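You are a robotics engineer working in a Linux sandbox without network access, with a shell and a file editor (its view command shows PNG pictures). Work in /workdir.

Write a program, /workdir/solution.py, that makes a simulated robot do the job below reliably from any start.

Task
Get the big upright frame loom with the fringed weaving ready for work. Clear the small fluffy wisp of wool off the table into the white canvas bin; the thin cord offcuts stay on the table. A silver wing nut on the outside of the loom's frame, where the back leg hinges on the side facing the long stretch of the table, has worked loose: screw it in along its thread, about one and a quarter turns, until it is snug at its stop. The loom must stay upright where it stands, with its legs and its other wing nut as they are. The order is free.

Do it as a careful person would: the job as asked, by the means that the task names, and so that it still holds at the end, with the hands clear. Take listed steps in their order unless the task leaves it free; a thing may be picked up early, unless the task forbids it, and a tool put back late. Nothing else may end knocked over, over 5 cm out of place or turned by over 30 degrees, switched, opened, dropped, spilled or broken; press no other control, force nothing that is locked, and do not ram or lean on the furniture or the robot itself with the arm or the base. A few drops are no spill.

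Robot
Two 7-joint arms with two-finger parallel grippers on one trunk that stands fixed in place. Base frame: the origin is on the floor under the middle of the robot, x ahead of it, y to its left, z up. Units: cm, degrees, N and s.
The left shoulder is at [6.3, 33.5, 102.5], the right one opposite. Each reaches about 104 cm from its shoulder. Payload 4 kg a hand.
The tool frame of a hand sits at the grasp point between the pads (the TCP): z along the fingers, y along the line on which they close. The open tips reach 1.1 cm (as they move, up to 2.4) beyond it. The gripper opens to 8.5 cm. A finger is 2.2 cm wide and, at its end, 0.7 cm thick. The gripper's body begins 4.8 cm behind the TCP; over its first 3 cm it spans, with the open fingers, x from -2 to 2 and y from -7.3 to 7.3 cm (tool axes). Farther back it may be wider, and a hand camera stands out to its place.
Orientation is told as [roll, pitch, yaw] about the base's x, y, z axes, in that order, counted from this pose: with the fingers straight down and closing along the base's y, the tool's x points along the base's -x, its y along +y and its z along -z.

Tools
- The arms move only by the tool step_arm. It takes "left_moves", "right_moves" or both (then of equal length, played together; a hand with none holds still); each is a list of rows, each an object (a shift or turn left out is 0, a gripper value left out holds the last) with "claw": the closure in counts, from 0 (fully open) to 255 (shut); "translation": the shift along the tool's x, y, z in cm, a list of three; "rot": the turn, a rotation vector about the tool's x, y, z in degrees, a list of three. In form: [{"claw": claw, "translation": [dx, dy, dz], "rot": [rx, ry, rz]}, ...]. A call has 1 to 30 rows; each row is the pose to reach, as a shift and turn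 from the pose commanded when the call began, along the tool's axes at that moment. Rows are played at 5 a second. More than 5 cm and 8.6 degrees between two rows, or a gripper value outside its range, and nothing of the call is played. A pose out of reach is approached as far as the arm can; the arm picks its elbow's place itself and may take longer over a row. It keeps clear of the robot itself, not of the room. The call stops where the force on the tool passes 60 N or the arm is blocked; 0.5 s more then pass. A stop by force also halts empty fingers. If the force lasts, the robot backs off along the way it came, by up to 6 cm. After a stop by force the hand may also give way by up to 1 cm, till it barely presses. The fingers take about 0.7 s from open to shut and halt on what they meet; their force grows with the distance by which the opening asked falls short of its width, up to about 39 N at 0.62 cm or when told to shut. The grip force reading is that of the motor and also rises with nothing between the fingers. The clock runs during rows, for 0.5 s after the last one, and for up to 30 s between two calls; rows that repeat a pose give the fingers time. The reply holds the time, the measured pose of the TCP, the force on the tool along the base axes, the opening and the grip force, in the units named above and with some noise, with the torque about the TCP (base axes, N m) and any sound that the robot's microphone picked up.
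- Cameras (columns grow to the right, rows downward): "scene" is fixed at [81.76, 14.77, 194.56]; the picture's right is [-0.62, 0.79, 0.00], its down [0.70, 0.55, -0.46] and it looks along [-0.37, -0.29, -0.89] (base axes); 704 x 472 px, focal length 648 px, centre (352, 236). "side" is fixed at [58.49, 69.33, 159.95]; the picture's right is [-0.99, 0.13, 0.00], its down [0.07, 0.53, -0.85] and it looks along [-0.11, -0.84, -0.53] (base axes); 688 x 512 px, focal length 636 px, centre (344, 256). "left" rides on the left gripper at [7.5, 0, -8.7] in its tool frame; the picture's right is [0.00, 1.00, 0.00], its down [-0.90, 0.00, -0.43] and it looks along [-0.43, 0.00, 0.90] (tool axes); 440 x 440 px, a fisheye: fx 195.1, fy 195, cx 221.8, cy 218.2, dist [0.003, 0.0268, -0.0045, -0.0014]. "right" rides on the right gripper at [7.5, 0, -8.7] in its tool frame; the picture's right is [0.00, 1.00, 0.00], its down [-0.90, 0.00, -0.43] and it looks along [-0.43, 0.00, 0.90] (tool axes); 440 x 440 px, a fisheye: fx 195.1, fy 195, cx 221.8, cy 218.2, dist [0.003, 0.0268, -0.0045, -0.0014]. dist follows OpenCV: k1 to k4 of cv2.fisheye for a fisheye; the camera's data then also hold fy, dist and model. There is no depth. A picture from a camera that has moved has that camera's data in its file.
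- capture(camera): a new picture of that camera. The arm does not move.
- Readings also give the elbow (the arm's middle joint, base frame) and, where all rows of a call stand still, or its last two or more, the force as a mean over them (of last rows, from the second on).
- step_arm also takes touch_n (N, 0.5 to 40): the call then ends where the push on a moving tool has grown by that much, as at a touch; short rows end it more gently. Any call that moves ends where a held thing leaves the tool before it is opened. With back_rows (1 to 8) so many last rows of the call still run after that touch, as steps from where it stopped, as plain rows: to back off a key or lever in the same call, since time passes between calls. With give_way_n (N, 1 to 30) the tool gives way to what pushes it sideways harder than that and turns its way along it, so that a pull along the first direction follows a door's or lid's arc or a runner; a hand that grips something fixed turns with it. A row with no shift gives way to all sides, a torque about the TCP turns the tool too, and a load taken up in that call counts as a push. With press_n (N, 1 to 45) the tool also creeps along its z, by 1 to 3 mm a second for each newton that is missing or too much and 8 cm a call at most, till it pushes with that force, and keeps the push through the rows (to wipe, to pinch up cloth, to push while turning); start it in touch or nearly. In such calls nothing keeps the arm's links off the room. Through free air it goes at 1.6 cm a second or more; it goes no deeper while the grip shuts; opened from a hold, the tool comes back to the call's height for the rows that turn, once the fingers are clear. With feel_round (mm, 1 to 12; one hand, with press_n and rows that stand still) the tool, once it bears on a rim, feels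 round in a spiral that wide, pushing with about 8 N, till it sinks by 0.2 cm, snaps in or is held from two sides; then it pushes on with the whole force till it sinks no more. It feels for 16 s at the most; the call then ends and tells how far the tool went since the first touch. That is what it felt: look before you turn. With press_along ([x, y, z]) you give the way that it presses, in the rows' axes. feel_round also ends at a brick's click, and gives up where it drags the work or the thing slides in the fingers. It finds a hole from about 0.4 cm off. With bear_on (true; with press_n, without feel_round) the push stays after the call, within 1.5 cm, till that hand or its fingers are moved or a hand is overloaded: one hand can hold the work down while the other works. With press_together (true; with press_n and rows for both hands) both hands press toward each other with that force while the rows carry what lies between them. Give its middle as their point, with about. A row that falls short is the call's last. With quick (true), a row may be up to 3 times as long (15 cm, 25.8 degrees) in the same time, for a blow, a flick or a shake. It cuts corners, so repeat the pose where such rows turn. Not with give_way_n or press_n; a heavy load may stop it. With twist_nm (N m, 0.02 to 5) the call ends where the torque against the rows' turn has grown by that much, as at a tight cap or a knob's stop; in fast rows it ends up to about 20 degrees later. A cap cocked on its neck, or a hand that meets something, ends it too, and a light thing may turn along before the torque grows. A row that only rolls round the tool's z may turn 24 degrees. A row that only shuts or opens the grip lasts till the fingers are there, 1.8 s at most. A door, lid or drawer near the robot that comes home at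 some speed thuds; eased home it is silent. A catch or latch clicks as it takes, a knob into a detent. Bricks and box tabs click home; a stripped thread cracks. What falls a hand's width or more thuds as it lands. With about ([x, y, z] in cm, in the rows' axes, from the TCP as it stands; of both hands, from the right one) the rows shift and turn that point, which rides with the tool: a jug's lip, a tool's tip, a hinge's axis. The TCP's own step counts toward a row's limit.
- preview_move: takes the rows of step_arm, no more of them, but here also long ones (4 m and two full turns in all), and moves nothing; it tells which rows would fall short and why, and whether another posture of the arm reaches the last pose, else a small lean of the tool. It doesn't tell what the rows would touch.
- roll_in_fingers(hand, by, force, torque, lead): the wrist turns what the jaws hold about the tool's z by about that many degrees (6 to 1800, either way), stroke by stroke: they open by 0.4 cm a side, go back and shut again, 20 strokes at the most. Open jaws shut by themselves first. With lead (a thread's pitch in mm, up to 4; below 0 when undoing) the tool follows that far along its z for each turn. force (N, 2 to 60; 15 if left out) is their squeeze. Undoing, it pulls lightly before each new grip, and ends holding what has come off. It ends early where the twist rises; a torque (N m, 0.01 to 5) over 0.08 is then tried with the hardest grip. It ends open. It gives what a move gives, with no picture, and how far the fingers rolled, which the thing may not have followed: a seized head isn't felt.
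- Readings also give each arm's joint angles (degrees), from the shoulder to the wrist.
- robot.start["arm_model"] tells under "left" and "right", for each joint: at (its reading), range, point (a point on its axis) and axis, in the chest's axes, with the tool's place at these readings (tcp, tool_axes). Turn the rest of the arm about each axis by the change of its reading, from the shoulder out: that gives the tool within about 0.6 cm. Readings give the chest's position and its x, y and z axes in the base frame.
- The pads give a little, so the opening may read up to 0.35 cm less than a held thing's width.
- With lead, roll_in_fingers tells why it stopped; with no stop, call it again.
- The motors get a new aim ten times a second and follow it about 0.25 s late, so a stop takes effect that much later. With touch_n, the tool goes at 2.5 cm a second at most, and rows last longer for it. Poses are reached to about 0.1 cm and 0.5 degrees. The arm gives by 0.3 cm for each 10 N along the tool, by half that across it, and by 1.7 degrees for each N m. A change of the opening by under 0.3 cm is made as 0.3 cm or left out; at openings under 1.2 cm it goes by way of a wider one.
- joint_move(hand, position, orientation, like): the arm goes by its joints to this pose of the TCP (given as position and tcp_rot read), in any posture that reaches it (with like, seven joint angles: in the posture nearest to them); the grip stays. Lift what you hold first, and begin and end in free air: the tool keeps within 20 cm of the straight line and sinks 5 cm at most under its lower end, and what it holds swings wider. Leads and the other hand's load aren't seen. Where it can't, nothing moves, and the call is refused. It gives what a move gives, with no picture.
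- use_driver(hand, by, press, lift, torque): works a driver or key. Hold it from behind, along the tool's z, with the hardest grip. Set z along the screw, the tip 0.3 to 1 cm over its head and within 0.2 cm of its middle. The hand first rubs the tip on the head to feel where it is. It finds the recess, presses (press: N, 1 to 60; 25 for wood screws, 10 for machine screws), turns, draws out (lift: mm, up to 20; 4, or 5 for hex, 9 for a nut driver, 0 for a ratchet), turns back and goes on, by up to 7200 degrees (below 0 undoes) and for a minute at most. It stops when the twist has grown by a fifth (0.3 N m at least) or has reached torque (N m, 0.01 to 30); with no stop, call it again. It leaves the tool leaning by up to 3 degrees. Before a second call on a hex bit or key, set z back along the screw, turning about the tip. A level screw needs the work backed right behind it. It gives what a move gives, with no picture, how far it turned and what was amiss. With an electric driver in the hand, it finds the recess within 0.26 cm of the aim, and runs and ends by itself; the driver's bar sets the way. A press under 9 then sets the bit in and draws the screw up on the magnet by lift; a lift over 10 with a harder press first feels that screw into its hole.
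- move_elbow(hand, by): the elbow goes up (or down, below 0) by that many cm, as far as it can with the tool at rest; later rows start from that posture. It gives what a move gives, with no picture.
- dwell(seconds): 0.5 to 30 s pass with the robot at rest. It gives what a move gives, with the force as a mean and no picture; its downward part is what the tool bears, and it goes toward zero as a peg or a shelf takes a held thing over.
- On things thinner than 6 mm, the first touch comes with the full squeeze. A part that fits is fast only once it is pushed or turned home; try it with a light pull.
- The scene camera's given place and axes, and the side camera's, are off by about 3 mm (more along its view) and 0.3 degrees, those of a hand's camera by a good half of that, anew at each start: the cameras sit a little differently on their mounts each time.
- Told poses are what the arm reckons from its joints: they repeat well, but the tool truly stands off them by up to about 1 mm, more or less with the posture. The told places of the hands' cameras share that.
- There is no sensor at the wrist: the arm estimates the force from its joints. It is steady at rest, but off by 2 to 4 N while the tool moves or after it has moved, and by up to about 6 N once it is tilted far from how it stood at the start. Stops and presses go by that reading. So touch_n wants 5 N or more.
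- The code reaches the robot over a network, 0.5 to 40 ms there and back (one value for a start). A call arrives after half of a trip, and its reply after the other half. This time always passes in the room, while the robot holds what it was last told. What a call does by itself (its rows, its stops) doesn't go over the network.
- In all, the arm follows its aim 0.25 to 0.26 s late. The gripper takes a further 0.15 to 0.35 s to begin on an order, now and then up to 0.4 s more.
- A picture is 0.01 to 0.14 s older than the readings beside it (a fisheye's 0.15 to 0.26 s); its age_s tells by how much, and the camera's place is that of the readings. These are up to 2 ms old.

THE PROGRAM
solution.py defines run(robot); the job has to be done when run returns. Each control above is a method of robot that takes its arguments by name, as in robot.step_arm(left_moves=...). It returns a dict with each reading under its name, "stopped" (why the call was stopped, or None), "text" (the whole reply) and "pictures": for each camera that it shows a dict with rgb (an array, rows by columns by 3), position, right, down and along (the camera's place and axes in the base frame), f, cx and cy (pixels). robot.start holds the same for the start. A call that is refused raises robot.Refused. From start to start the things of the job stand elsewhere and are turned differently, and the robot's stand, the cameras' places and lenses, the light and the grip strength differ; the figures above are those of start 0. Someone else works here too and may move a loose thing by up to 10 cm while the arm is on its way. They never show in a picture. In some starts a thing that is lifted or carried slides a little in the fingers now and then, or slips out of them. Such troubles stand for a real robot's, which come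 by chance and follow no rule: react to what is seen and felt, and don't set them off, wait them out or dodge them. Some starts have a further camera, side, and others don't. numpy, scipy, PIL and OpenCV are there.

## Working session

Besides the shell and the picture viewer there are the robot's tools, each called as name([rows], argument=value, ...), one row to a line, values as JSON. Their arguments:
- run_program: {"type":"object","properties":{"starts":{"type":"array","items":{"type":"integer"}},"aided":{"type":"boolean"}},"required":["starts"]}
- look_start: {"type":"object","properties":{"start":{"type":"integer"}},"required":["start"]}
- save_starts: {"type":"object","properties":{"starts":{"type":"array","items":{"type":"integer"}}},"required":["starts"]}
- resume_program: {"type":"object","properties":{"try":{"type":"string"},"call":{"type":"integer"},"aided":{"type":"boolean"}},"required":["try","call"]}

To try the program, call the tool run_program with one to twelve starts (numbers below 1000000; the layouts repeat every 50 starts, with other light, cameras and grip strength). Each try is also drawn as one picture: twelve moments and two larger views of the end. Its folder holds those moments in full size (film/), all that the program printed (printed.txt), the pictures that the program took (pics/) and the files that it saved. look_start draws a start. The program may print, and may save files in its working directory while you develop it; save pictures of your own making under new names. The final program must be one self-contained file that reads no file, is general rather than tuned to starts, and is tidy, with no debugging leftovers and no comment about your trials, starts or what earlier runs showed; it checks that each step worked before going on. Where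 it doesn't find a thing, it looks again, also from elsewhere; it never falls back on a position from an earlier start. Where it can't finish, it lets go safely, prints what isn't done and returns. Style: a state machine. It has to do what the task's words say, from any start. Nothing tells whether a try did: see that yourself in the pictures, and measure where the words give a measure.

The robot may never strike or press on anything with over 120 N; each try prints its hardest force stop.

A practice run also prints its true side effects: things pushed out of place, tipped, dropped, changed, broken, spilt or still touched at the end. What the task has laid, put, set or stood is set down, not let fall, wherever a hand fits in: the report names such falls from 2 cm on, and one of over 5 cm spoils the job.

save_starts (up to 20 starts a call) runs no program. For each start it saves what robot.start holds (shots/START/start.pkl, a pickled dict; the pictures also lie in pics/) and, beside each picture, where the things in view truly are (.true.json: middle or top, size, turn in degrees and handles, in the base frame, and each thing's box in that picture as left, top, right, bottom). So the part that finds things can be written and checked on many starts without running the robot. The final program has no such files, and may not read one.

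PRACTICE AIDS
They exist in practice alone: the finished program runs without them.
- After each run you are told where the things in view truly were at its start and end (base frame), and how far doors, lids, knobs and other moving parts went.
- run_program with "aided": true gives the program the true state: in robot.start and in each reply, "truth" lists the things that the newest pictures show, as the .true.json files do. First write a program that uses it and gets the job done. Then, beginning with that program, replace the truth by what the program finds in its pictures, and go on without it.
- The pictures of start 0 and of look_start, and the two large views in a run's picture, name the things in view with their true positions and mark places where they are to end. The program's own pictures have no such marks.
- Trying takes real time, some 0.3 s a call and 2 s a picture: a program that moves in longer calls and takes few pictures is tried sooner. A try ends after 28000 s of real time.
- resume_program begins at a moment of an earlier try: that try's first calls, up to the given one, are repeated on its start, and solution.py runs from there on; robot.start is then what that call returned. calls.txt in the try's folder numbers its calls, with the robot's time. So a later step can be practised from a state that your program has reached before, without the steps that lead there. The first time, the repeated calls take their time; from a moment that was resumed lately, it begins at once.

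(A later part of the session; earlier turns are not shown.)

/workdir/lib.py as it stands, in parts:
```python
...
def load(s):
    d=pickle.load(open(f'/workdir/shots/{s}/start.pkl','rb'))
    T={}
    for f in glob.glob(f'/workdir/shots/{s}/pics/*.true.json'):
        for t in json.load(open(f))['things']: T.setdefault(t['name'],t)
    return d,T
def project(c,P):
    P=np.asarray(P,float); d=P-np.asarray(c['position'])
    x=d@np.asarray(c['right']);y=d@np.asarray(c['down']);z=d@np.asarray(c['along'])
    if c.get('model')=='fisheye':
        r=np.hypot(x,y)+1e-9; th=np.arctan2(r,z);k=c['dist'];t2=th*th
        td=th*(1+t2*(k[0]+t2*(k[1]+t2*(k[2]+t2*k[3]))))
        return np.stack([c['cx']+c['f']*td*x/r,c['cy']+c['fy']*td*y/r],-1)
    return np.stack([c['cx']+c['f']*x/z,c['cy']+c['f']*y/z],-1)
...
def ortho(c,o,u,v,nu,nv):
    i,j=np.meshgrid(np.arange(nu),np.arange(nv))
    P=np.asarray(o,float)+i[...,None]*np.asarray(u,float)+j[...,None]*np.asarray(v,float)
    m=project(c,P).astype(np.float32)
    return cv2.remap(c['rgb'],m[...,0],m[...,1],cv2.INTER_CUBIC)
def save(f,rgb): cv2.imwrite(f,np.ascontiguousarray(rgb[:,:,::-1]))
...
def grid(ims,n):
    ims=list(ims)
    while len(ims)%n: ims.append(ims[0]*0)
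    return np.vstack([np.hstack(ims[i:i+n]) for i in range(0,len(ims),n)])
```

View /tmp/a.png

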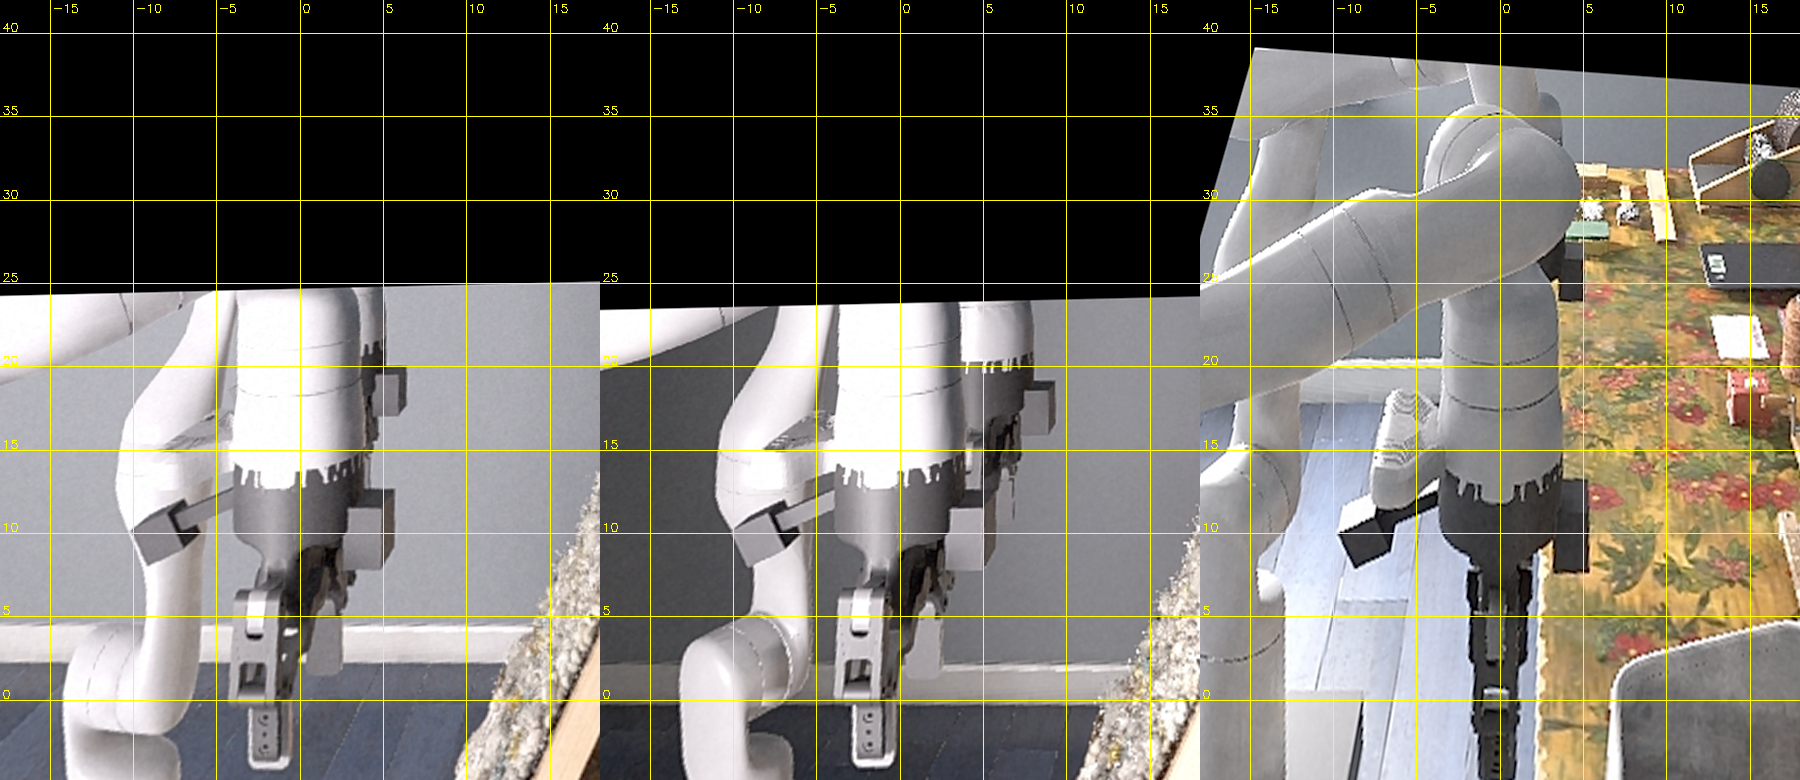

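View /tmp/b.png

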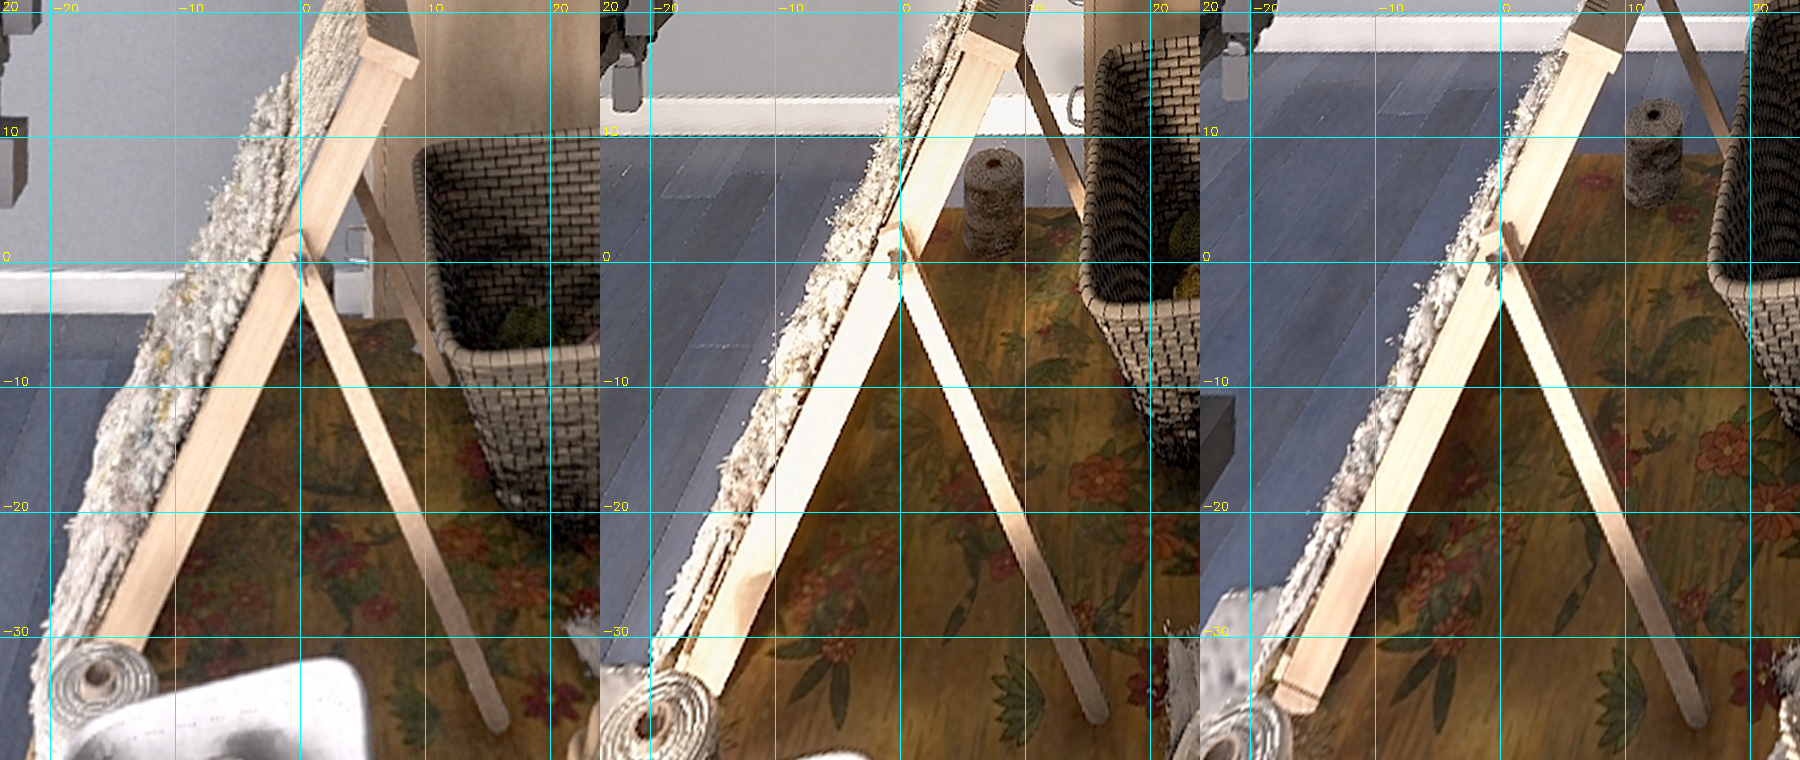

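```bash
cd /workdir; cat > kin.py <<'E'
import numpy as np
from scipy.spatial.transform import Rotation as Rot
DOWN=np.diag([-1.,1.,-1.])
def rpy_to_R(r): return Rot.from_euler('xyz',r,degrees=True).as_matrix()@DOWN
def R_to_rpy(R): return Rot.from_matrix(R@DOWN.T).as_euler('xyz',degrees=True)
def frame(z,x):
    z=np.asarray(z,float);z=z/np.linalg.norm(z);x=np.asarray(x,float);x=x-z*(x@z);x/=np.linalg.norm(x)
    return np.column_stack([x,np.cross(z,x),z])
class Arm:
    def __init__(s,start,hand):
        m=start['arm_model'][hand];C=np.array(start['chest axes']).T;c=np.array(start['chest position'])
        s.at=np.array(m['at']);s.lim=np.array(m['range'])
        s.pt=np.array(m['point'])@C.T+c;s.ax=np.array(m['axis'])@C.T;s.ax/=np.linalg.norm(s.ax,axis=1)[:,None]
        s.tcp=C@np.array(m['tcp'])+c;s.R=C@np.array(m['tool_axes']).T
    def fk(s,q):
        R=np.eye(3);t=np.zeros(3);P=[];A=[]
        for i in range(7):
            P.append(R@s.pt[i]+t);A.append(R@s.ax[i])
            r=Rot.from_rotvec(s.ax[i]*np.radians(q[i]-s.at[i])).as_matrix()
            t=t+R@(s.pt[i]-r@s.pt[i]);R=R@r
        return R@s.tcp+t,R@s.R,np.array(P),np.array(A)
    def ik(s,p,R,q,it=60):
        q=np.array(q,float)
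        for _ in range(it):
            tp,tR,P,A=s.fk(q)
            e=np.r_[p-tp,20*Rot.from_matrix(R@tR.T).as_rotvec()]
            if np.linalg.norm(e)<0.01: break
            J=np.vstack([np.cross(A,tp-P).T,20*A.T])
            dq=J.T@np.linalg.solve(J@J.T+4*np.eye(6),e)
            dq*=min(1,.3/np.abs(dq).max())
            q=np.clip(q+np.degrees(dq),s.lim[:,0],s.lim[:,1])
        return q,np.linalg.norm(e)
E
cat > /tmp/t.py <<'E'
import sys; sys.path.insert(0,'/workdir')
from lib import *; from kin import *
np.set_printoptions(precision=1,suppress=True,linewidth=150)
d,T=load(0);a=Arm(d,'left');n=np.array(T['left wing nut']['pivot'])
print(a.fk(np.zeros(7)))
print(Arm(d,'right').fk(np.zeros(7)))
p0=np.array(d['left_position']);R0=rpy_to_R(d['left_tcp_rot'])
for xdir in [(-1,0,0),(0,0,1),(1,0,0)]:
    R=frame((0,-1,0),xdir);q=a.at.copy()
    for t in np.linspace(0,1,15):
        Rt=R0@Rot.from_rotvec(t*Rot.from_matrix(R0.T@R).as_rotvec()).as_matrix()
        q,e=a.ik(p0+(n+[0,8,0]-p0)*t,Rt,q)
    print(xdir,q,e,a.fk(q)[2][[3,5]])
E
python3 /tmp/t.py
```

```text
(array([  6. ,  32.9, 206.9]), array([[-1., -0.,  0.],
       [ 0., -1.,  0.],
       [ 0.,  0.,  1.]]), array([[  6. ,  33. ,  89.6],
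       [  6. ,  33.6, 102.5],
       [  6. ,  34.2, 123.5],
       [  6. ,  33.6, 144.6],
       [  6. ,  32.9, 165.4],
       [  6. ,  32.9, 176. ],
       [  6. ,  32.9, 192.7]]), array([[ 0.,  0., -1.],
       [ 0.,  1.,  0.],
       [-0., -0.,  1.],
       [ 0.,  1.,  0.],
       [-0., -0.,  1.],
       [ 0.,  1.,  0.],
       [ 0.,  0.,  1.]]))
(array([  6. , -32.8, 206.9]), array([[-1., -0., -0.],
       [ 0., -1.,  0.],
       [-0.,  0.,  1.]]), array([[  6. , -33. ,  89.6],
       [  6. , -33.5, 102.5],
       [  6. , -34.2, 123.5],
       [  6. , -33.5, 144.5],
       [  6. , -32.9, 165.4],
       [  6. , -32.9, 176. ],
       [  6. , -32.8, 192.7]]), array([[ 0.,  0.,  1.],
       [ 0.,  1.,  0.],
       [-0.,  0., -1.],
       [ 0.,  1.,  0.],
       [-0.,  0., -1.],
       [ 0.,  1.,  0.],
       [ 0., -0., -1.]]))
(-1, 0, 0) [-14.1  78.9 -90.5  83.6  -6.3  20.3 175. ] 0.007216170357303141 [[ 45.7  44.2 111.2]
 [ 56.4  14.7 112.8]]
(0, 0, 1) [  4.1  47.8 -28.1  84.5 -90.2  59.  133.1] 0.0008756774579975706 [[ 36.9  31.4 131. ]
 [ 56.4  14.7 112.8]]
(1, 0, 0) [-14.1  79.1 -90.9  83.6 175.  -20.2 173.9] 0.008613719463934025 [[ 45.7  44.2 111.1]
 [ 56.4  14.7 112.8]]
```

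```bash
cd /workdir; cat > base.py <<'E'
import pickle,time
def show(tag,r,h='left'):
    print('##',tag,'t',r['time'],'stop',r['stopped'],'pics',list(r.get('pictures',{})),r[h+'_position'],r[h+'_tcp_rot'],'F',r[h+'_wrist_force'],'T',r[h+'_wrist_torque'],'w',r[h+'_width'],'g',r[h+'_grasp_force'],'q',r[h+'_joint angles'])
def pose(r,h): return np.array(r[h+'_position']),rpy_to_R(r[h+'_tcp_rot'])
def line(robot,r,h,p,R=None,claw=None,step=3,**kw):
    p0,R0=pose(r,h); R=R0 if R is None else R
    d=R0.T@(np.asarray(p)-p0);w=np.degrees(Rot.from_matrix(R0.T@R).as_rotvec())
    n=int(max(1,np.ceil(np.linalg.norm(d)/step),np.ceil(np.linalg.norm(w)/8)))
    rows=[dict(translation=(d*k/n).tolist(),rot=(w*k/n).tolist()) for k in range(1,n+1)]
    if claw is not None:
        for x in rows: x['claw']=claw
    return robot.step_arm(**{h+'_moves':rows},**kw)
def thing(r,name): return [t for t in r['truth'] if t['name']==name][0]
E
cat kin.py base.py > solution.py; cat >> solution.py <<'E'
def run(robot):
    r=robot.start
    print(type(r['truth']), str(r['truth'])[:300])
    n=np.array(thing(r,'left wing nut')['pivot'])
    R=frame((0,-1,0),(0,0,1))
    r=robot.joint_move(hand='left',position=(n+[0,14,0]).tolist(),orientation=R_to_rpy(R).tolist(),like=[4,48,-28,84,-90,59,133]);show('jm',r);print(r['text'])
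    c=robot.capture(camera='left');print(c['text'],c.keys())
    for y in (9,6,4.5):
        r=line(robot,r,'left',n+[0,y,0],R);show('near',r)
    print(r['text'])
    for a in (45,90,135,180):
        Ra=R@Rot.from_rotvec([0,0,-np.radians(a)]).as_matrix()
        r=line(robot,r,'left',n+[0,4.5,0],Ra);show('roll',r)
    print(robot.preview_move(left_moves=[dict(translation=[0,0,60])])['text'])
    print(robot.preview_move(left_moves=[dict(translation=[0,0,-6])]))
E
```

```text
(no output)
```

run_program(starts=[0], aided=true)

```text
start 0: the program ran to its end; ended at 15 s after 11 calls; force stops 0; side effects: none; picture: runs/003_start0/film.png
truly, at the start (base frame, cm): wisp of wool middle [82.5, -30.6, 76.1], turned 70.0 degrees; left wing nut middle [56.4, -23.8, 112.8], turned to 450.0 degrees (shut 0.0, open 450.0); chunky yarn ball middle [52.2, 0.2, 91.8], turned -90.0 degrees; frame loom middle [51.8, -47.5, 102.8], turned -90.0 degrees; canvas storage bin middle [52.1, 7.8, 86.5], turned -90.0 degrees; coil of white roving middle [51.6, 4.8, 82.5], turned -90.0 degrees; left loom leg middle [64.0, -24.9, 95.0], turned to 48.0 degrees (shut 0.0, open 80.0); cotton warp spool middle [42.6, -12.3, 82.5], turned -90.0 degrees; cotton fringe cord middle [37.2, -33.1, 80.8]; cotton fringe cord middle [37.0, -31.3, 80.3]; cotton fringe cord middle [37.3, -34.0, 81.0]; cotton fringe cord middle [36.8, -29.3, 79.8]
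truly, at the end (base frame, cm): wisp of wool middle [82.5, -30.6, 76.1], turned 70.0 degrees; left wing nut middle [56.4, -23.8, 112.8], turned to 450.0 degrees (shut 0.0, open 450.0); left loom leg middle [64.0, -24.9, 95.0], turned to 48.0 degrees (shut 0.0, open 80.0); chunky yarn ball middle [52.2, 0.2, 91.8], turned -90.0 degrees; frame loom middle [51.8, -47.5, 102.8], turned -90.0 degrees; cotton warp spool middle [42.6, -12.3, 82.5], turned -90.0 degrees; cord offcut middle [57.1, -15.5, 75.4]; cord offcut middle [53.8, -16.7, 75.4]; cord offcut middle [64.1, -13.6, 75.5]; cord offcut middle [59.1, -10.2, 75.4]; cord offcut middle [61.8, -11.5, 75.3]; coil of white roving middle [51.6, 4.8, 82.5], turned -90.0 degrees; cotton fringe cord middle [36.8, -29.3, 79.8]; cotton fringe cord middle [37.0, -31.3, 80.3]; cotton fringe cord middle [37.2, -33.1, 80.8]; cotton fringe cord middle [37.3, -34.0, 81.0]
truly, parts that move: left wing nut turns from 0 (shut) to 450 (open) degrees: 450 at the start, 450 to 450 on the way, 450 at the end; left loom leg turns from 0 (shut) to 80 (open) degrees: 48 at the start, 48 to 48 on the way, 48 at the end
.3]}, {'name': 'left wing nut', 'centre': [56.4, -23.8, 112.8], 'handles': [[56.4, -23.3, 112.8]], 'moves': 'turns', 'axis': [0.0, 1.0, 0.0], 'pivot': [56.4, -24.3, 112.8], 'now': 450.0, 'shut_open': [0.0, 450.0]}, {'name': 'left loom leg', 'centre': [64.0, -24.9, 95.0], 'moves': 'turns', 'axis': [0.0, -1.0, 0.0], 'pivot': [56.4, -24.9, 112.8], 'now': 48.0, 'shut_open': [0.0, 80.0]}, {'name': 'chunky yarn ball', 'centre': [52.2, 0.2, 91.8], 'size': [6.6, 6.3, 5.4], 'yaw': -90.0, 'tilt': 0, 'foot_top_z': [89.1, 94.5]}, {'name': 'frame loom', 'centre': [51.8, -47.5, 102.8], 'size': [45.0, 28.6, 55.6], 'yaw': -90.0, 'tilt':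 0, 'foot_top_z': [75.0, 130.6]}, {'name': 'cotton warp spool', 'centre': [42.6, -12.3, 82.5], 'size': [8.1, 8.1, 15.0], 'yaw': -90.0, 'tilt': 0, 'foot_top_z': [75.0, 90.0]}, {'name': 'cord offcut', 'centre': [57.1, -15.5, 75.4], 'corners': [[57.0, -16.7, 75.4], [57.5, -14.7, 75.4], [56.4, -13.8, 75.4], [56.5, -17.2, 75.4]], 'top_z': 75.4}, {'name': 'cord offcut', 'centre': [53.8, -16.7, 75.4], 'corners': [[53.8, -12.8, 75.4], [53.8, -12.8, 75.4], [52.8, -20.8, 75.4], [52.8, -20.8, 75.4]], 'top_z': 75.4}, {'name': 'cord offcut', 'centre': [64.1, -13.6, 75.5], 'corners': [[66.1, -11.2, 75.5], [66.1, -11.2, 75.5], [62.5, -16.2, 75.5], [62.5, -16.2, 75.5]], 'top_z': 75.5}, {'name': 'cord offcut', 'centre': [59.1, -10.2, 75.4], 'corners': [[61.1, -6.7, 75.4], [61.1, -6.7, 75.4], [55.9, -12.8, 75.4], [55.9, -12.8, 75.4]], 'top_z': 75.4}, {'name': 'cord offcut', 'centre': [61.8, -11.5, 75.3], 'corners': [[63.6, -5.3, 75.3], [63.6, -5.3, 75.3], [60.2, -17.8, 75.3], [60.2, -17.8, 75.3]], 'top_z': 75.3}, {'name': 'coil of white roving', 'centre': [51.6, 4.8, 82.5], 'size': [15.0, 14.6, 13.2], 'yaw': -90.0, 'tilt': 0, 'foot_top_z': [75.9, 89.1]}, {'name': 'cotton fringe cord', 'centre': [36.8, -29.3, 79.8], 'corners': [[40.0, -29.8, 86.7], [33.8, -28.7, 72.9], [33.8, -28.7, 72.9], [40.0, -29.8, 86.7]], 'top_z': 86.7}, {'name': 'cotton fringe cord', 'centre': [37.0, -31.3, 80.3], 'corners': [[40.0, -31.5, 86.7], [33.8, -30.8, 74.0], [33.8, -30.8, 74.0], [40.0, -31.5, 86.7]], 'top_z': 86.7}, {'name': 'cotton fringe cord', 'centre': [37.2, -33.1, 80.8], 'corners': [[39.9, -33.3, 86.6], [39.9, -33.3, 86.6], [34.1, -33.5, 75.5], [34.1, -33.5, 75.5]], 'top_z': 86.6}, {'name': 'cotton fringe cord', 'centre': [37.3, -34.0, 81.0], 'corners': [[39.9, -34.1, 86.6], [39.9, -34.1, 86.6], [34.2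, -34.5, 75.7], [34.2, -34.5, 75.7]], 'top_z': 86.6}], 'pictures': {}}
```

```bash
cd /workdir; ls -R runs/003_start0 | head -70; cut -c1-420 runs/003_start0/printed.txt; cat runs/003_start0/calls.txt | cut -c1-200
```

```text
runs/003_start0:
calls.txt
film
film.png
pics
printed.txt
solution.py

runs/003_start0/film:
00_0s.png
01_0s.png
02_5s.png
03_5s.png
04_5s.png
05_5s.png
06_11s.png
07_11s.png
08_11s.png
09_11s.png
10_15s.png
11_15s.png

runs/003_start0/pics:
000_left.json
000_left.png
000_right.json
000_right.png
000_scene.json
000_scene.png
000_side.json
000_side.png
003_left.json
003_left.png
<class 'list'> [{'name': 'wisp of wool', 'centre': [82.5, -30.6, 76.1], 'size': [7.6, 3.8, 2.3], 'yaw': 70.0, 'tilt': 0, 'foot_top_z': [75.0, 77.3]}, {'name': 'left wing nut', 'centre': [56.4, -23.8, 112.8], 'handles': [[56.4, -23.3, 112.8]], 'moves': 'turns', 'axis': [0.0, 1.0, 0.0], 'pivot': [56.4, -24.3, 112.8]
## jm t 5.3 stop None pics [] [56.45, -10.26, 112.8] [-104.9, 90.0, -14.9] F [-1.4, 1.6, -1.4] T [-0.49, 0.21, 0.3] w 8.53 g 0.0 q [-2.6, 46.1, -27.8, 88.2, -86.9, 64.2, 133.2]
time: 5.3
left_position: [56.45, -10.26, 112.8]
left_tcp_rot: [-104.9, 90.0, -14.9]
left_wrist_force: [-1.4, 1.6, -1.4]
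left_wrist_torque: [-0.49, 0.21, 0.3]
left_width: 8.53
left_grasp_force: 0.0
left_joint angles: [-2.6, 46.1, -27.8, 88.2, -86.9, 64.2, 133.2]
left_elbow: [36.02, 35.0, 131.9]
right_position: [30.52, -22.07, 123.76]
right_tcp_rot: [0.0, 0.0, -0.1]
right_wrist_force: [0.5, -0.1, 0.2]
right_wrist_torque: [-0.08, 0.0, 0.0]
right_width: 8.53
right_grasp_force: 0.1
right_joint angles: [99.7, -12.5, 56.8, 76.2, 11.2, 110.3, 140.3]
right_elbow: [8.29, -41.32, 143.69]
chest position: [0.01, 0.02, 102.47]
chest axes: [[1.0, 0.0, 0.0], [0.0, 1.0, 0.0], [0.0, 0.0, 1.0]]
taken dict_keys(['stopped', 'text', 'taken', 'truth', 'pictures'])
## near t 6.3 stop None pics [] [56.38, -15.34, 112.79] [-99.7, 90.0, -9.8] F [-1.3, 2.7, -2.4] T [-0.69, 0.35, 0.25] w 8.53 g 0.2 q [2.7, 47.7, -28.8, 85.1, -89.3, 59.5, 133.2]
## near t 7.1 stop None pics [] [56.35, -18.27, 112.82] [-130.9, 90.0, -40.8] F [-1.4, 3.2, -1.3] T [-0.58, 0.38, 0.08] w 8.53 g 0.0 q [5.8, 48.8, -29.2, 82.9, -90.6, 56.8, 133.1]
## near t 7.8 stop None pics [] [56.39, -19.85, 112.82] [-125.3, 90.0, -35.1] F [-2.0, 3.1, -2.2] T [-0.72, 0.33, 0.21] w 8.53 g 0.0 q [7.5, 49.5, -29.3, 81.4, -91.1, 55.4, 132.8]
time: 7.8
left_position: [56.39, -19.85, 112.82]
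left_tcp_rot: [-125.3, 90.0, -35.1]
left_wrist_force: [-2.0, 3.1, -2.2]
left_wrist_torque: [-0.72, 0.33, 0.21]
left_width: 8.53
left_grasp_force: 0.0
left_joint angles: [7.5, 49.5, -29.3, 81.4, -91.1, 55.4, 132.8]
left_elbow: [37.6, 29.5, 130.1]
right_position: [30.52, -22.06, 123.76]
right_tcp_rot: [0.0, 0.0, -0.1]
right_wrist_force: [0.7, 1.0, 0.6]
right_wrist_torque: [-0.17, 0.04, 0.06]
right_width: 8.53
right_grasp_force: 0.1
right_joint angles: [99.7, -12.5, 56.8, 76.2, 11.1, 110.3, 140.3]
right_elbow: [8.29, -41.32, 143.69]
left joints allow a turn about the tool's z of: [40.0, -300.0]
chest position: [0.01, 0.02, 102.47]
chest axes: [[1.0, 0.0, 0.0], [0.0, 1.0, 0.0], [0.0, 0.0, 1.0]]
## roll t 9.6 stop None pics [] [56.48, -19.74, 112.79] [90.3, 44.8, -179.9] F [-2.0, 2.3, -0.7] T [-0.48, 0.29, 0.3] w 8.53 g 0.0 q [7.0, 49.8, -30.0, 81.1, -90.5, 55.3, 87.4]
## roll t 11.3 stop None pics [] [56.35, -19.84, 112.83] [89.8, -0.1, 179.8] F [-1.5, 1.7, -1.2] T [-0.46, 0.22, 0.12] w 8.53 g 0.1 q [7.0, 49.6, -30.3, 81.1, -89.9, 54.8, 42.0]
## roll t 13.0 stop None pics [] [56.38, -19.8, 112.82] [90.1, -45.0, 179.8] F [-1.9, 2.2, -0.9] T [-0.4, 0.31, 0.19] w 8.53 g 0.0 q [6.7, 49.9, -30.8, 81.2, -90.0, 54.7, -2.4]
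## roll t 14.7 stop None pics [] [56.4, -19.8, 112.79] [113.3, -90.0, 156.8] F [-1.2, 2.4, -2.0] T [-0.59, 0.28, 0.16] w 8.53 g 0.0 q [6.4, 50.0, -31.3, 81.4, -90.0, 54.2, -47.1]
left hand would fall short: row 1 (row 1: joint 4 at its end (1 is at the shoulder); short by 29.1 cm and 0.0 degrees; no clear posture reaches the last pose from here)
{'stopped': None, 'text': 'every row is in reach', 'every row is in reach': '', 'truth': [{'name': 'wisp of wool', 'centre': [82.5, -30.6, 76.1], 'size': [7.6, 3.8, 2.3], 'yaw': 70.0, 'tilt': 0, 'foot_top_z': [75.0, 77.3]}, {'name': 'left wing nut', 'centre': [56.4, -23.8, 112.8], 'handles': [[56.4, -23.3, 112.8]], 'moves': 'turns', 'axis': [0.0, 1.0, 0.0], 'pivot': [56.4, -24.3, 112.8], 'now': 450.0, 'shut_open': [0
1 5.3 s joint_move
2 5.3 s capture
3 6.3 s step_arm
4 7.1 s step_arm
5 7.8 s step_arm
6 9.6 s step_arm
7 11.3 s step_arm
8 13.0 s step_arm
9 14.7 s step_arm
10 14.7 s preview_move
11 14.7 s preview_move
```

```bash
cd /workdir; cat kin.py base.py > solution.py; cat >> solution.py <<'E'
import warnings; warnings.simplefilter('ignore')
def nut(r): 
    t=[t for t in r['truth'] if 'wing nut' in t['name']]
    return [(a['now'],a['centre']) for a in t]
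def run(robot):
    r=robot.start
    n=np.array(thing(r,'left wing nut')['pivot'])
    R=frame((0,-1,0),(0,0,1))
    r=robot.joint_move(hand='left',position=(n+[0,14,0]).tolist(),orientation=R_to_rpy(R).tolist(),like=[4,48,-28,84,-90,59,133]);show('jm',r)
    robot.capture(camera='left')
    r=line(robot,r,'left',n+[0,4.5,0],R);robot.dwell(seconds=.5);robot.capture(camera='left')
    # camera straight in front of the nut
    r=line(robot,r,'left',n+[0,3.5,-6],R);robot.dwell(seconds=.5);robot.capture(camera='left')
    r=line(robot,r,'left',n+[0,4.5,0],R)
    for a in (90,180):
        Ra=R@Rot.from_rotvec([0,0,-np.radians(a)]).as_matrix()
        r=line(robot,r,'left',n+[0,4.5,0],Ra);robot.dwell(seconds=.5);robot.capture(camera='left')
    r=line(robot,r,'left',n+[0,4.5,0],Ra,claw=180);robot.dwell(seconds=1);robot.capture(camera='left')
    r=line(robot,r,'left',n+[0,4.5,0],Ra,claw=255);r=robot.dwell(seconds=1);robot.capture(camera='left');show('shut',r)
    for c in (240,230,220,200,150,100,50,0):
        r=robot.step_arm(left_moves=[dict(claw=c)]);show('claw %d'%c,r)
E
```

```text
(no output)
```

run_program(starts=[0], aided=true)

```text
start 0: the program ran to its end; ended at 33 s after 29 calls; force stops 0; side effects: none; picture: runs/004_start0/film.png
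truly, at the start (base frame, cm): wisp of wool middle [82.5, -30.6, 76.1], turned 70.0 degrees; left wing nut middle [56.4, -23.8, 112.8], turned to 450.0 degrees (shut 0.0, open 450.0); chunky yarn ball middle [52.2, 0.2, 91.8], turned -90.0 degrees; frame loom middle [51.8, -47.5, 102.8], turned -90.0 degrees; canvas storage bin middle [52.1, 7.8, 86.5], turned -90.0 degrees; coil of white roving middle [51.6, 4.8, 82.5], turned -90.0 degrees; left loom leg middle [64.0, -24.9, 95.0], turned to 48.0 degrees (shut 0.0, open 80.0); cotton warp spool middle [42.6, -12.3, 82.5], turned -90.0 degrees; cotton fringe cord middle [37.2, -33.1, 80.8]; cotton fringe cord middle [37.0, -31.3, 80.3]; cotton fringe cord middle [37.3, -34.0, 81.0]; cotton fringe cord middle [36.8, -29.3, 79.8]
truly, at the end (base frame, cm): wisp of wool middle [82.5, -30.6, 76.1], turned 70.0 degrees; left wing nut middle [56.4, -23.8, 112.8], turned to 450.0 degrees (shut 0.0, open 450.0); left loom leg middle [64.0, -24.9, 95.0], turned to 48.0 degrees (shut 0.0, open 80.0); chunky yarn ball middle [52.2, 0.2, 91.8], turned -90.0 degrees; frame loom middle [51.8, -47.5, 102.8], turned -90.0 degrees; cotton warp spool middle [42.6, -12.3, 82.5], turned -90.0 degrees; cord offcut middle [57.1, -15.5, 75.4]; cord offcut middle [53.8, -16.7, 75.4]; cord offcut middle [64.1, -13.6, 75.5]; cord offcut middle [59.1, -10.2, 75.4]; cord offcut middle [61.8, -11.5, 75.3]; coil of white roving middle [51.6, 4.8, 82.5], turned -90.0 degrees; cotton fringe cord middle [36.8, -29.3, 79.8]; cotton fringe cord middle [37.0, -31.3, 80.3]; cotton fringe cord middle [37.2, -33.1, 80.8]; cotton fringe cord middle [37.3, -34.0, 81.0]
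truly, parts that move: left wing nut turns from 0 (shut) to 450 (open) degrees: 450 at the start, 450 to 450 on the way, 450 at the end; left loom leg turns from 0 (shut) to 80 (open) degrees: 48 at the start, 48 to 48 on the way, 48 at the end
## jm t 5.3 stop None pics [] [56.45, -10.26, 112.8] [-104.9, 90.0, -14.9] F [-1.4, 1.6, -1.4] T [-0.49, 0.21, 0.3] w 8.53 g 0.0 q [-2.6, 46.1, -27.8, 88.2, -86.9, 64.2, 133.2]
## shut t 24.4 stop None pics [] [56.38, -19.8, 112.78] [48.9, -90.0, -138.9] F [-0.3, 2.0, -0.9] T [-0.55, 0.39, 0.08] w 0.0 g 28.4 q [7.0, 49.6, -30.2, 81.4, -90.4, 54.8, -47.3]
## claw 240 t 25.5 stop None pics [] [56.38, -19.8, 112.78] [49.2, -90.0, -139.2] F [-0.2, 2.0, -0.9] T [-0.57, 0.39, 0.06] w 0.6 g 0.1 q [7.0, 49.6, -30.2, 81.4, -90.4, 54.9, -47.3]
## claw 230 t 26.7 stop None pics [] [56.38, -19.8, 112.78] [49.2, -90.0, -139.1] F [-0.2, 1.9, -1.0] T [-0.56, 0.39, 0.07] w 0.81 g 0.0 q [7.0, 49.6, -30.2, 81.4, -90.4, 54.8, -47.3]
## claw 220 t 27.9 stop None pics [] [56.38, -19.79, 112.78] [49.4, -90.0, -139.3] F [-0.3, 1.9, -1.0] T [-0.57, 0.39, 0.07] w 1.2 g 0.0 q [7.0, 49.6, -30.2, 81.4, -90.4, 54.8, -47.3]
## claw 200 t 28.8 stop None pics [] [56.38, -19.79, 112.79] [49.7, -90.0, -139.7] F [-0.3, 2.0, -1.0] T [-0.56, 0.39, 0.08] w 1.79 g 0.1 q [7.0, 49.6, -30.2, 81.4, -90.4, 54.9, -47.3]
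## claw 150 t 30.1 stop None pics [] [56.38, -19.79, 112.79] [50.1, -90.0, -140.1] F [-0.2, 2.0, -0.9] T [-0.56, 0.39, 0.07] w 3.48 g 0.0 q [7.0, 49.6, -30.2, 81.4, -90.4, 54.9, -47.3]
## claw 100 t 31.3 stop None pics [] [56.38, -19.79, 112.79] [49.7, -90.0, -139.7] F [-0.3, 2.0, -1.0] T [-0.56, 0.39, 0.07] w 5.2 g 0.1 q [7.0, 49.6, -30.2, 81.4, -90.4, 54.9, -47.3]
## claw 50 t 32.4 stop None pics [] [56.38, -19.79, 112.79] [49.9, -90.0, -139.8] F [-0.3, 1.8, -0.9] T [-0.56, 0.39, 0.09] w 6.89 g 0.1 q [7.0, 49.6, -30.2, 81.4, -90.4, 54.9, -47.3]
## claw 0 t 33.5 stop None pics [] [56.38, -19.79, 112.79] [49.7, -90.0, -139.7] F [-0.4, 2.0, -1.0] T [-0.57, 0.39, 0.09] w 8.48 g 0.1 q [7.0, 49.6, -30.2, 81.4, -90.4, 54.9, -47.3]
```

```bash
cd /workdir; cat >> lib.py <<'E'
def pic(f):
    c=json.load(open(f.replace('.png','.json')));c['rgb']=cv2.imread(f)[:,:,::-1].copy()
    for k in('position','right','down','along'): c[k]=np.array(c[k])
    return c
E
python3 -c "
from lib import *
fs=sorted(glob.glob('runs/004_start0/pics/*left.png'))[1:];print(fs)
n=np.array([56.4,-24.3,112.8])
a=[pic(f)['rgb'] for f in fs[:4]]
b=[]
for f in fs[:4]:
    c=pic(f);uv=project(c,n+[0,1,0]).astype(int)
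    b.append(cv2.resize(c['rgb'][uv[1]-44:uv[1]+44,uv[0]-44:uv[0]+44],(440,440),interpolation=cv2.INTER_CUBIC))
save('/tmp/a.png',grid(a+b+[pic(f)['rgb'] for f in fs[4:]],4))
"
```

```text
['runs/004_start0/pics/003_left.png', 'runs/004_start0/pics/006_left.png', 'runs/004_start0/pics/009_left.png', 'runs/004_start0/pics/014_left.png', 'runs/004_start0/pics/018_left.png', 'runs/004_start0/pics/021_left.png', 'runs/004_start0/pics/025_left.png']
```

View /tmp/a.png

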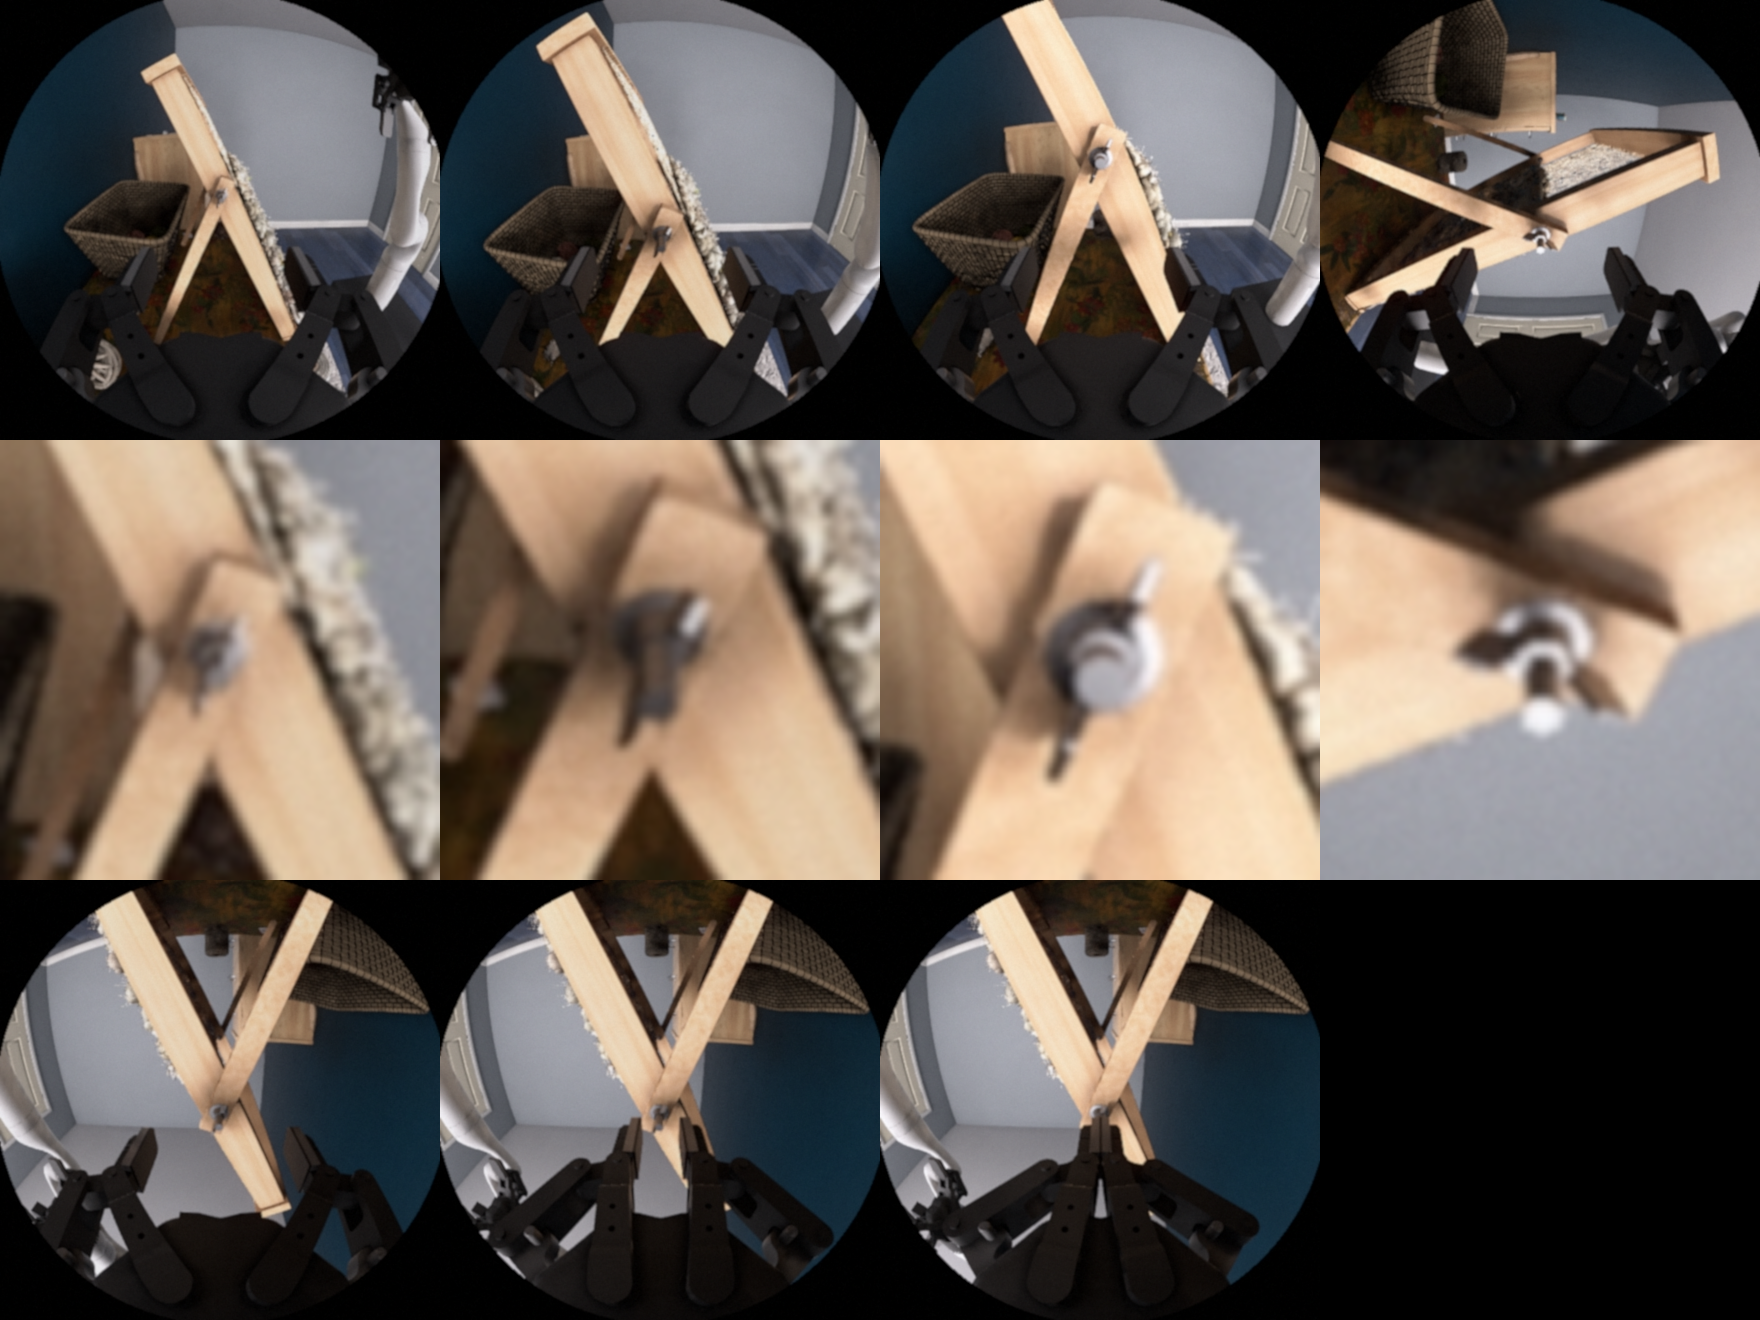

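```bash
cd /workdir; python3 -c "
from lib import *
fs=sorted(glob.glob('runs/004_start0/pics/*left.png'))[1:]
n=np.array([56.4,-24.3,112.8])
b=[]
s=0.012
def gr(im):
    for k in range(-2,3):
        r=int(220+k/s); cv2.line(im,(r,0),(r,440),(0,255,255)); cv2.line(im,(0,r),(440,r),(0,255,255))
    return im
for y in (0,0.6,1.2,2):
    c=pic(fs[2]); b.append(gr(ortho(c,n+[220*s,y,220*s],[-s,0,0],[0,0,-s],440,440)))
w=np.array([-np.sin(np.radians(24)),0,np.cos(np.radians(24))])
for f in (fs[3],):
    c=pic(f);print(c['position']-n)
    b.append(gr(ortho(c,n-w*220*s+[0,-220*s+1,0],w*s,[0,s,0],440,440)))
for f in (fs[1],fs[4],fs[0]):
    c=pic(f);print(c['position']-n)
    b.append(gr(ortho(c,n+[220*s,0,220*s],[-s,0,0],[0,0,-s],440,440)))
save('/tmp/a.png',grid(b,4))
"
```

```text
[ 7.55 13.36  0.07]
[ 0.03 13.27  7.65]
[ 0.03 13.33 -7.4 ]
[ 0.08 22.85  7.6 ]
```

View /tmp/a.png

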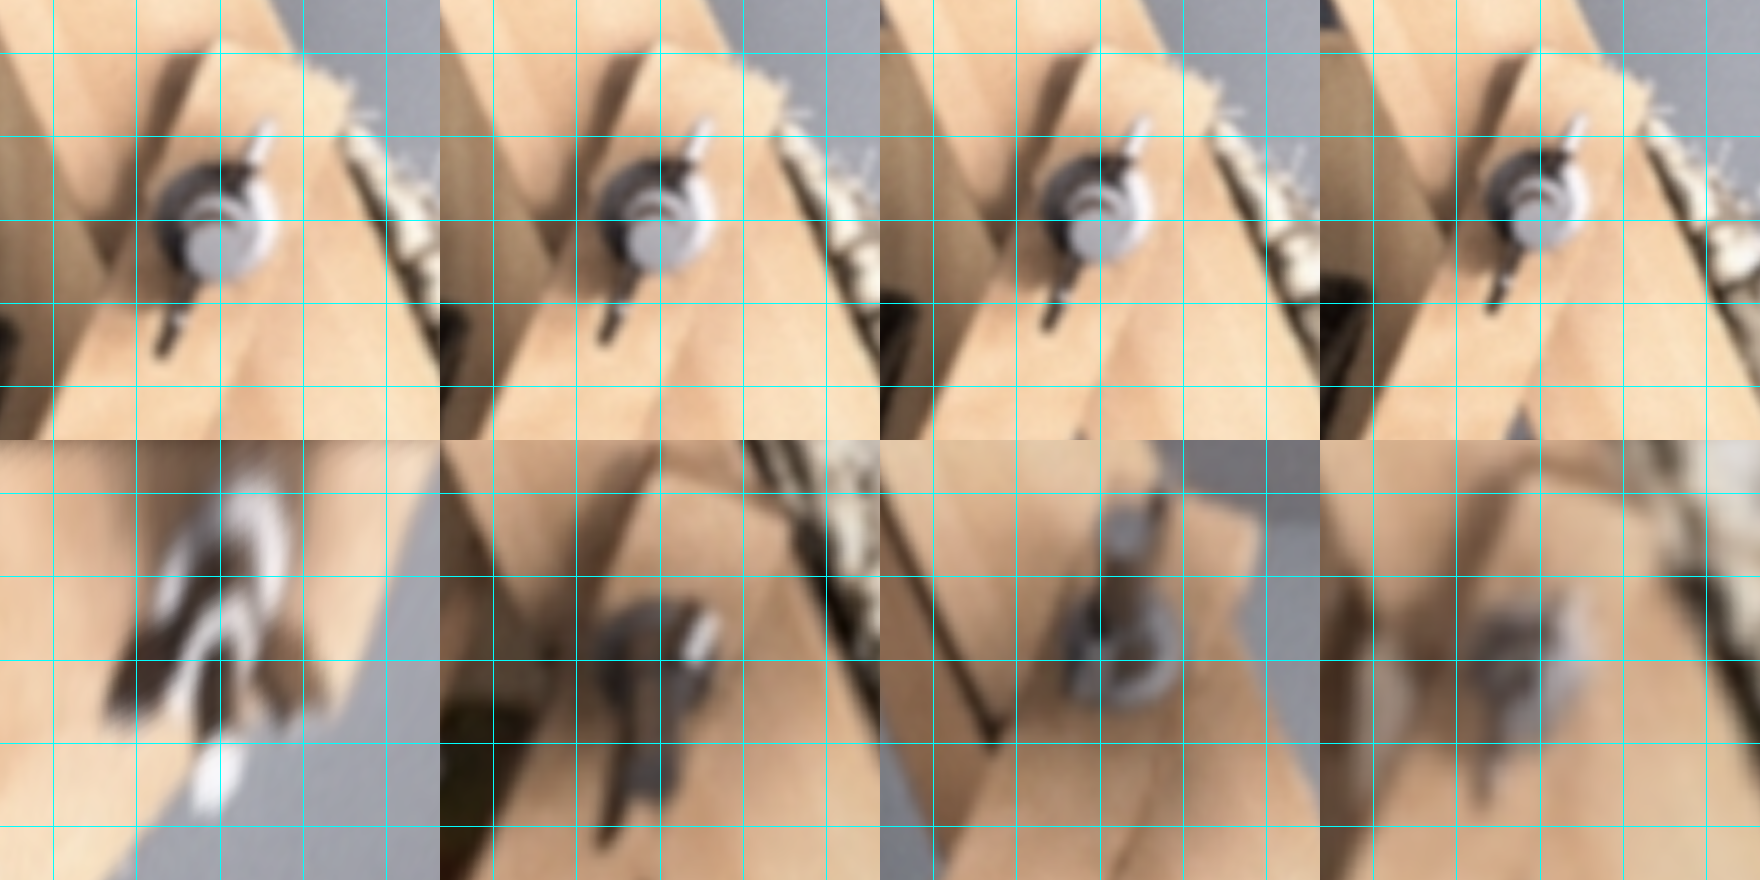

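```bash
cd /workdir; cat kin.py base.py > solution.py; cat >> solution.py <<'E'
import warnings; warnings.simplefilter('ignore')
def nut(r): 
    t=[t for t in r['truth'] if 'wing nut' in t['name'] or 'leg' in t['name']]
    return [(a['now'],a['centre']) for a in t]
def sh(tag,r): print(tag,r['stopped'],nut(r),'F',r['left_wrist_force'],'T',r['left_wrist_torque'],'w',r['left_width'],'g',r['left_grasp_force'],'q7',r['left_joint angles'][6])
def run(robot):
    r=robot.start
    n=np.array(thing(r,'left wing nut')['pivot'])
    R=frame((0,-1,0),(0,0,1))
    def at(a): return R@Rot.from_rotvec([0,0,np.radians(a)]).as_matrix()
    r=robot.joint_move(hand='left',position=(n+[0,8,0]).tolist(),orientation=R_to_rpy(at(-156)).tolist(),like=[4,48,-28,84,-90,59,-23])
    robot.capture(camera='left')
    r=line(robot,r,'left',n+[0,5,0],at(-156),claw=170)
    for k in range(3):
        r=line(robot,r,'left',n+[0,2.8,0],at(-156),step=1);sh('in',r)
        r=robot.step_arm(left_moves=[dict(claw=255)]);sh('shut',r)
        robot.capture(camera='left')
        for a in range(-156+30,25,30):
            r=line(robot,r,'left',n+[0,2.8,0],at(a),twist_nm=0.25);sh('turn %d'%a,r)
            if r['stopped']: print(r['text'][:300]);break
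        robot.capture(camera='left')
        r=robot.step_arm(left_moves=[dict(claw=170)]);sh('open',r)
        r=line(robot,r,'left',n+[0,5,0]);sh('out',r)
        if k<2:
            r=line(robot,r,'left',n+[0,5,0],at(-66))
            r=line(robot,r,'left',n+[0,5,0],at(-156))
    robot.capture(camera='left')
E
```

```text
(no output)
```

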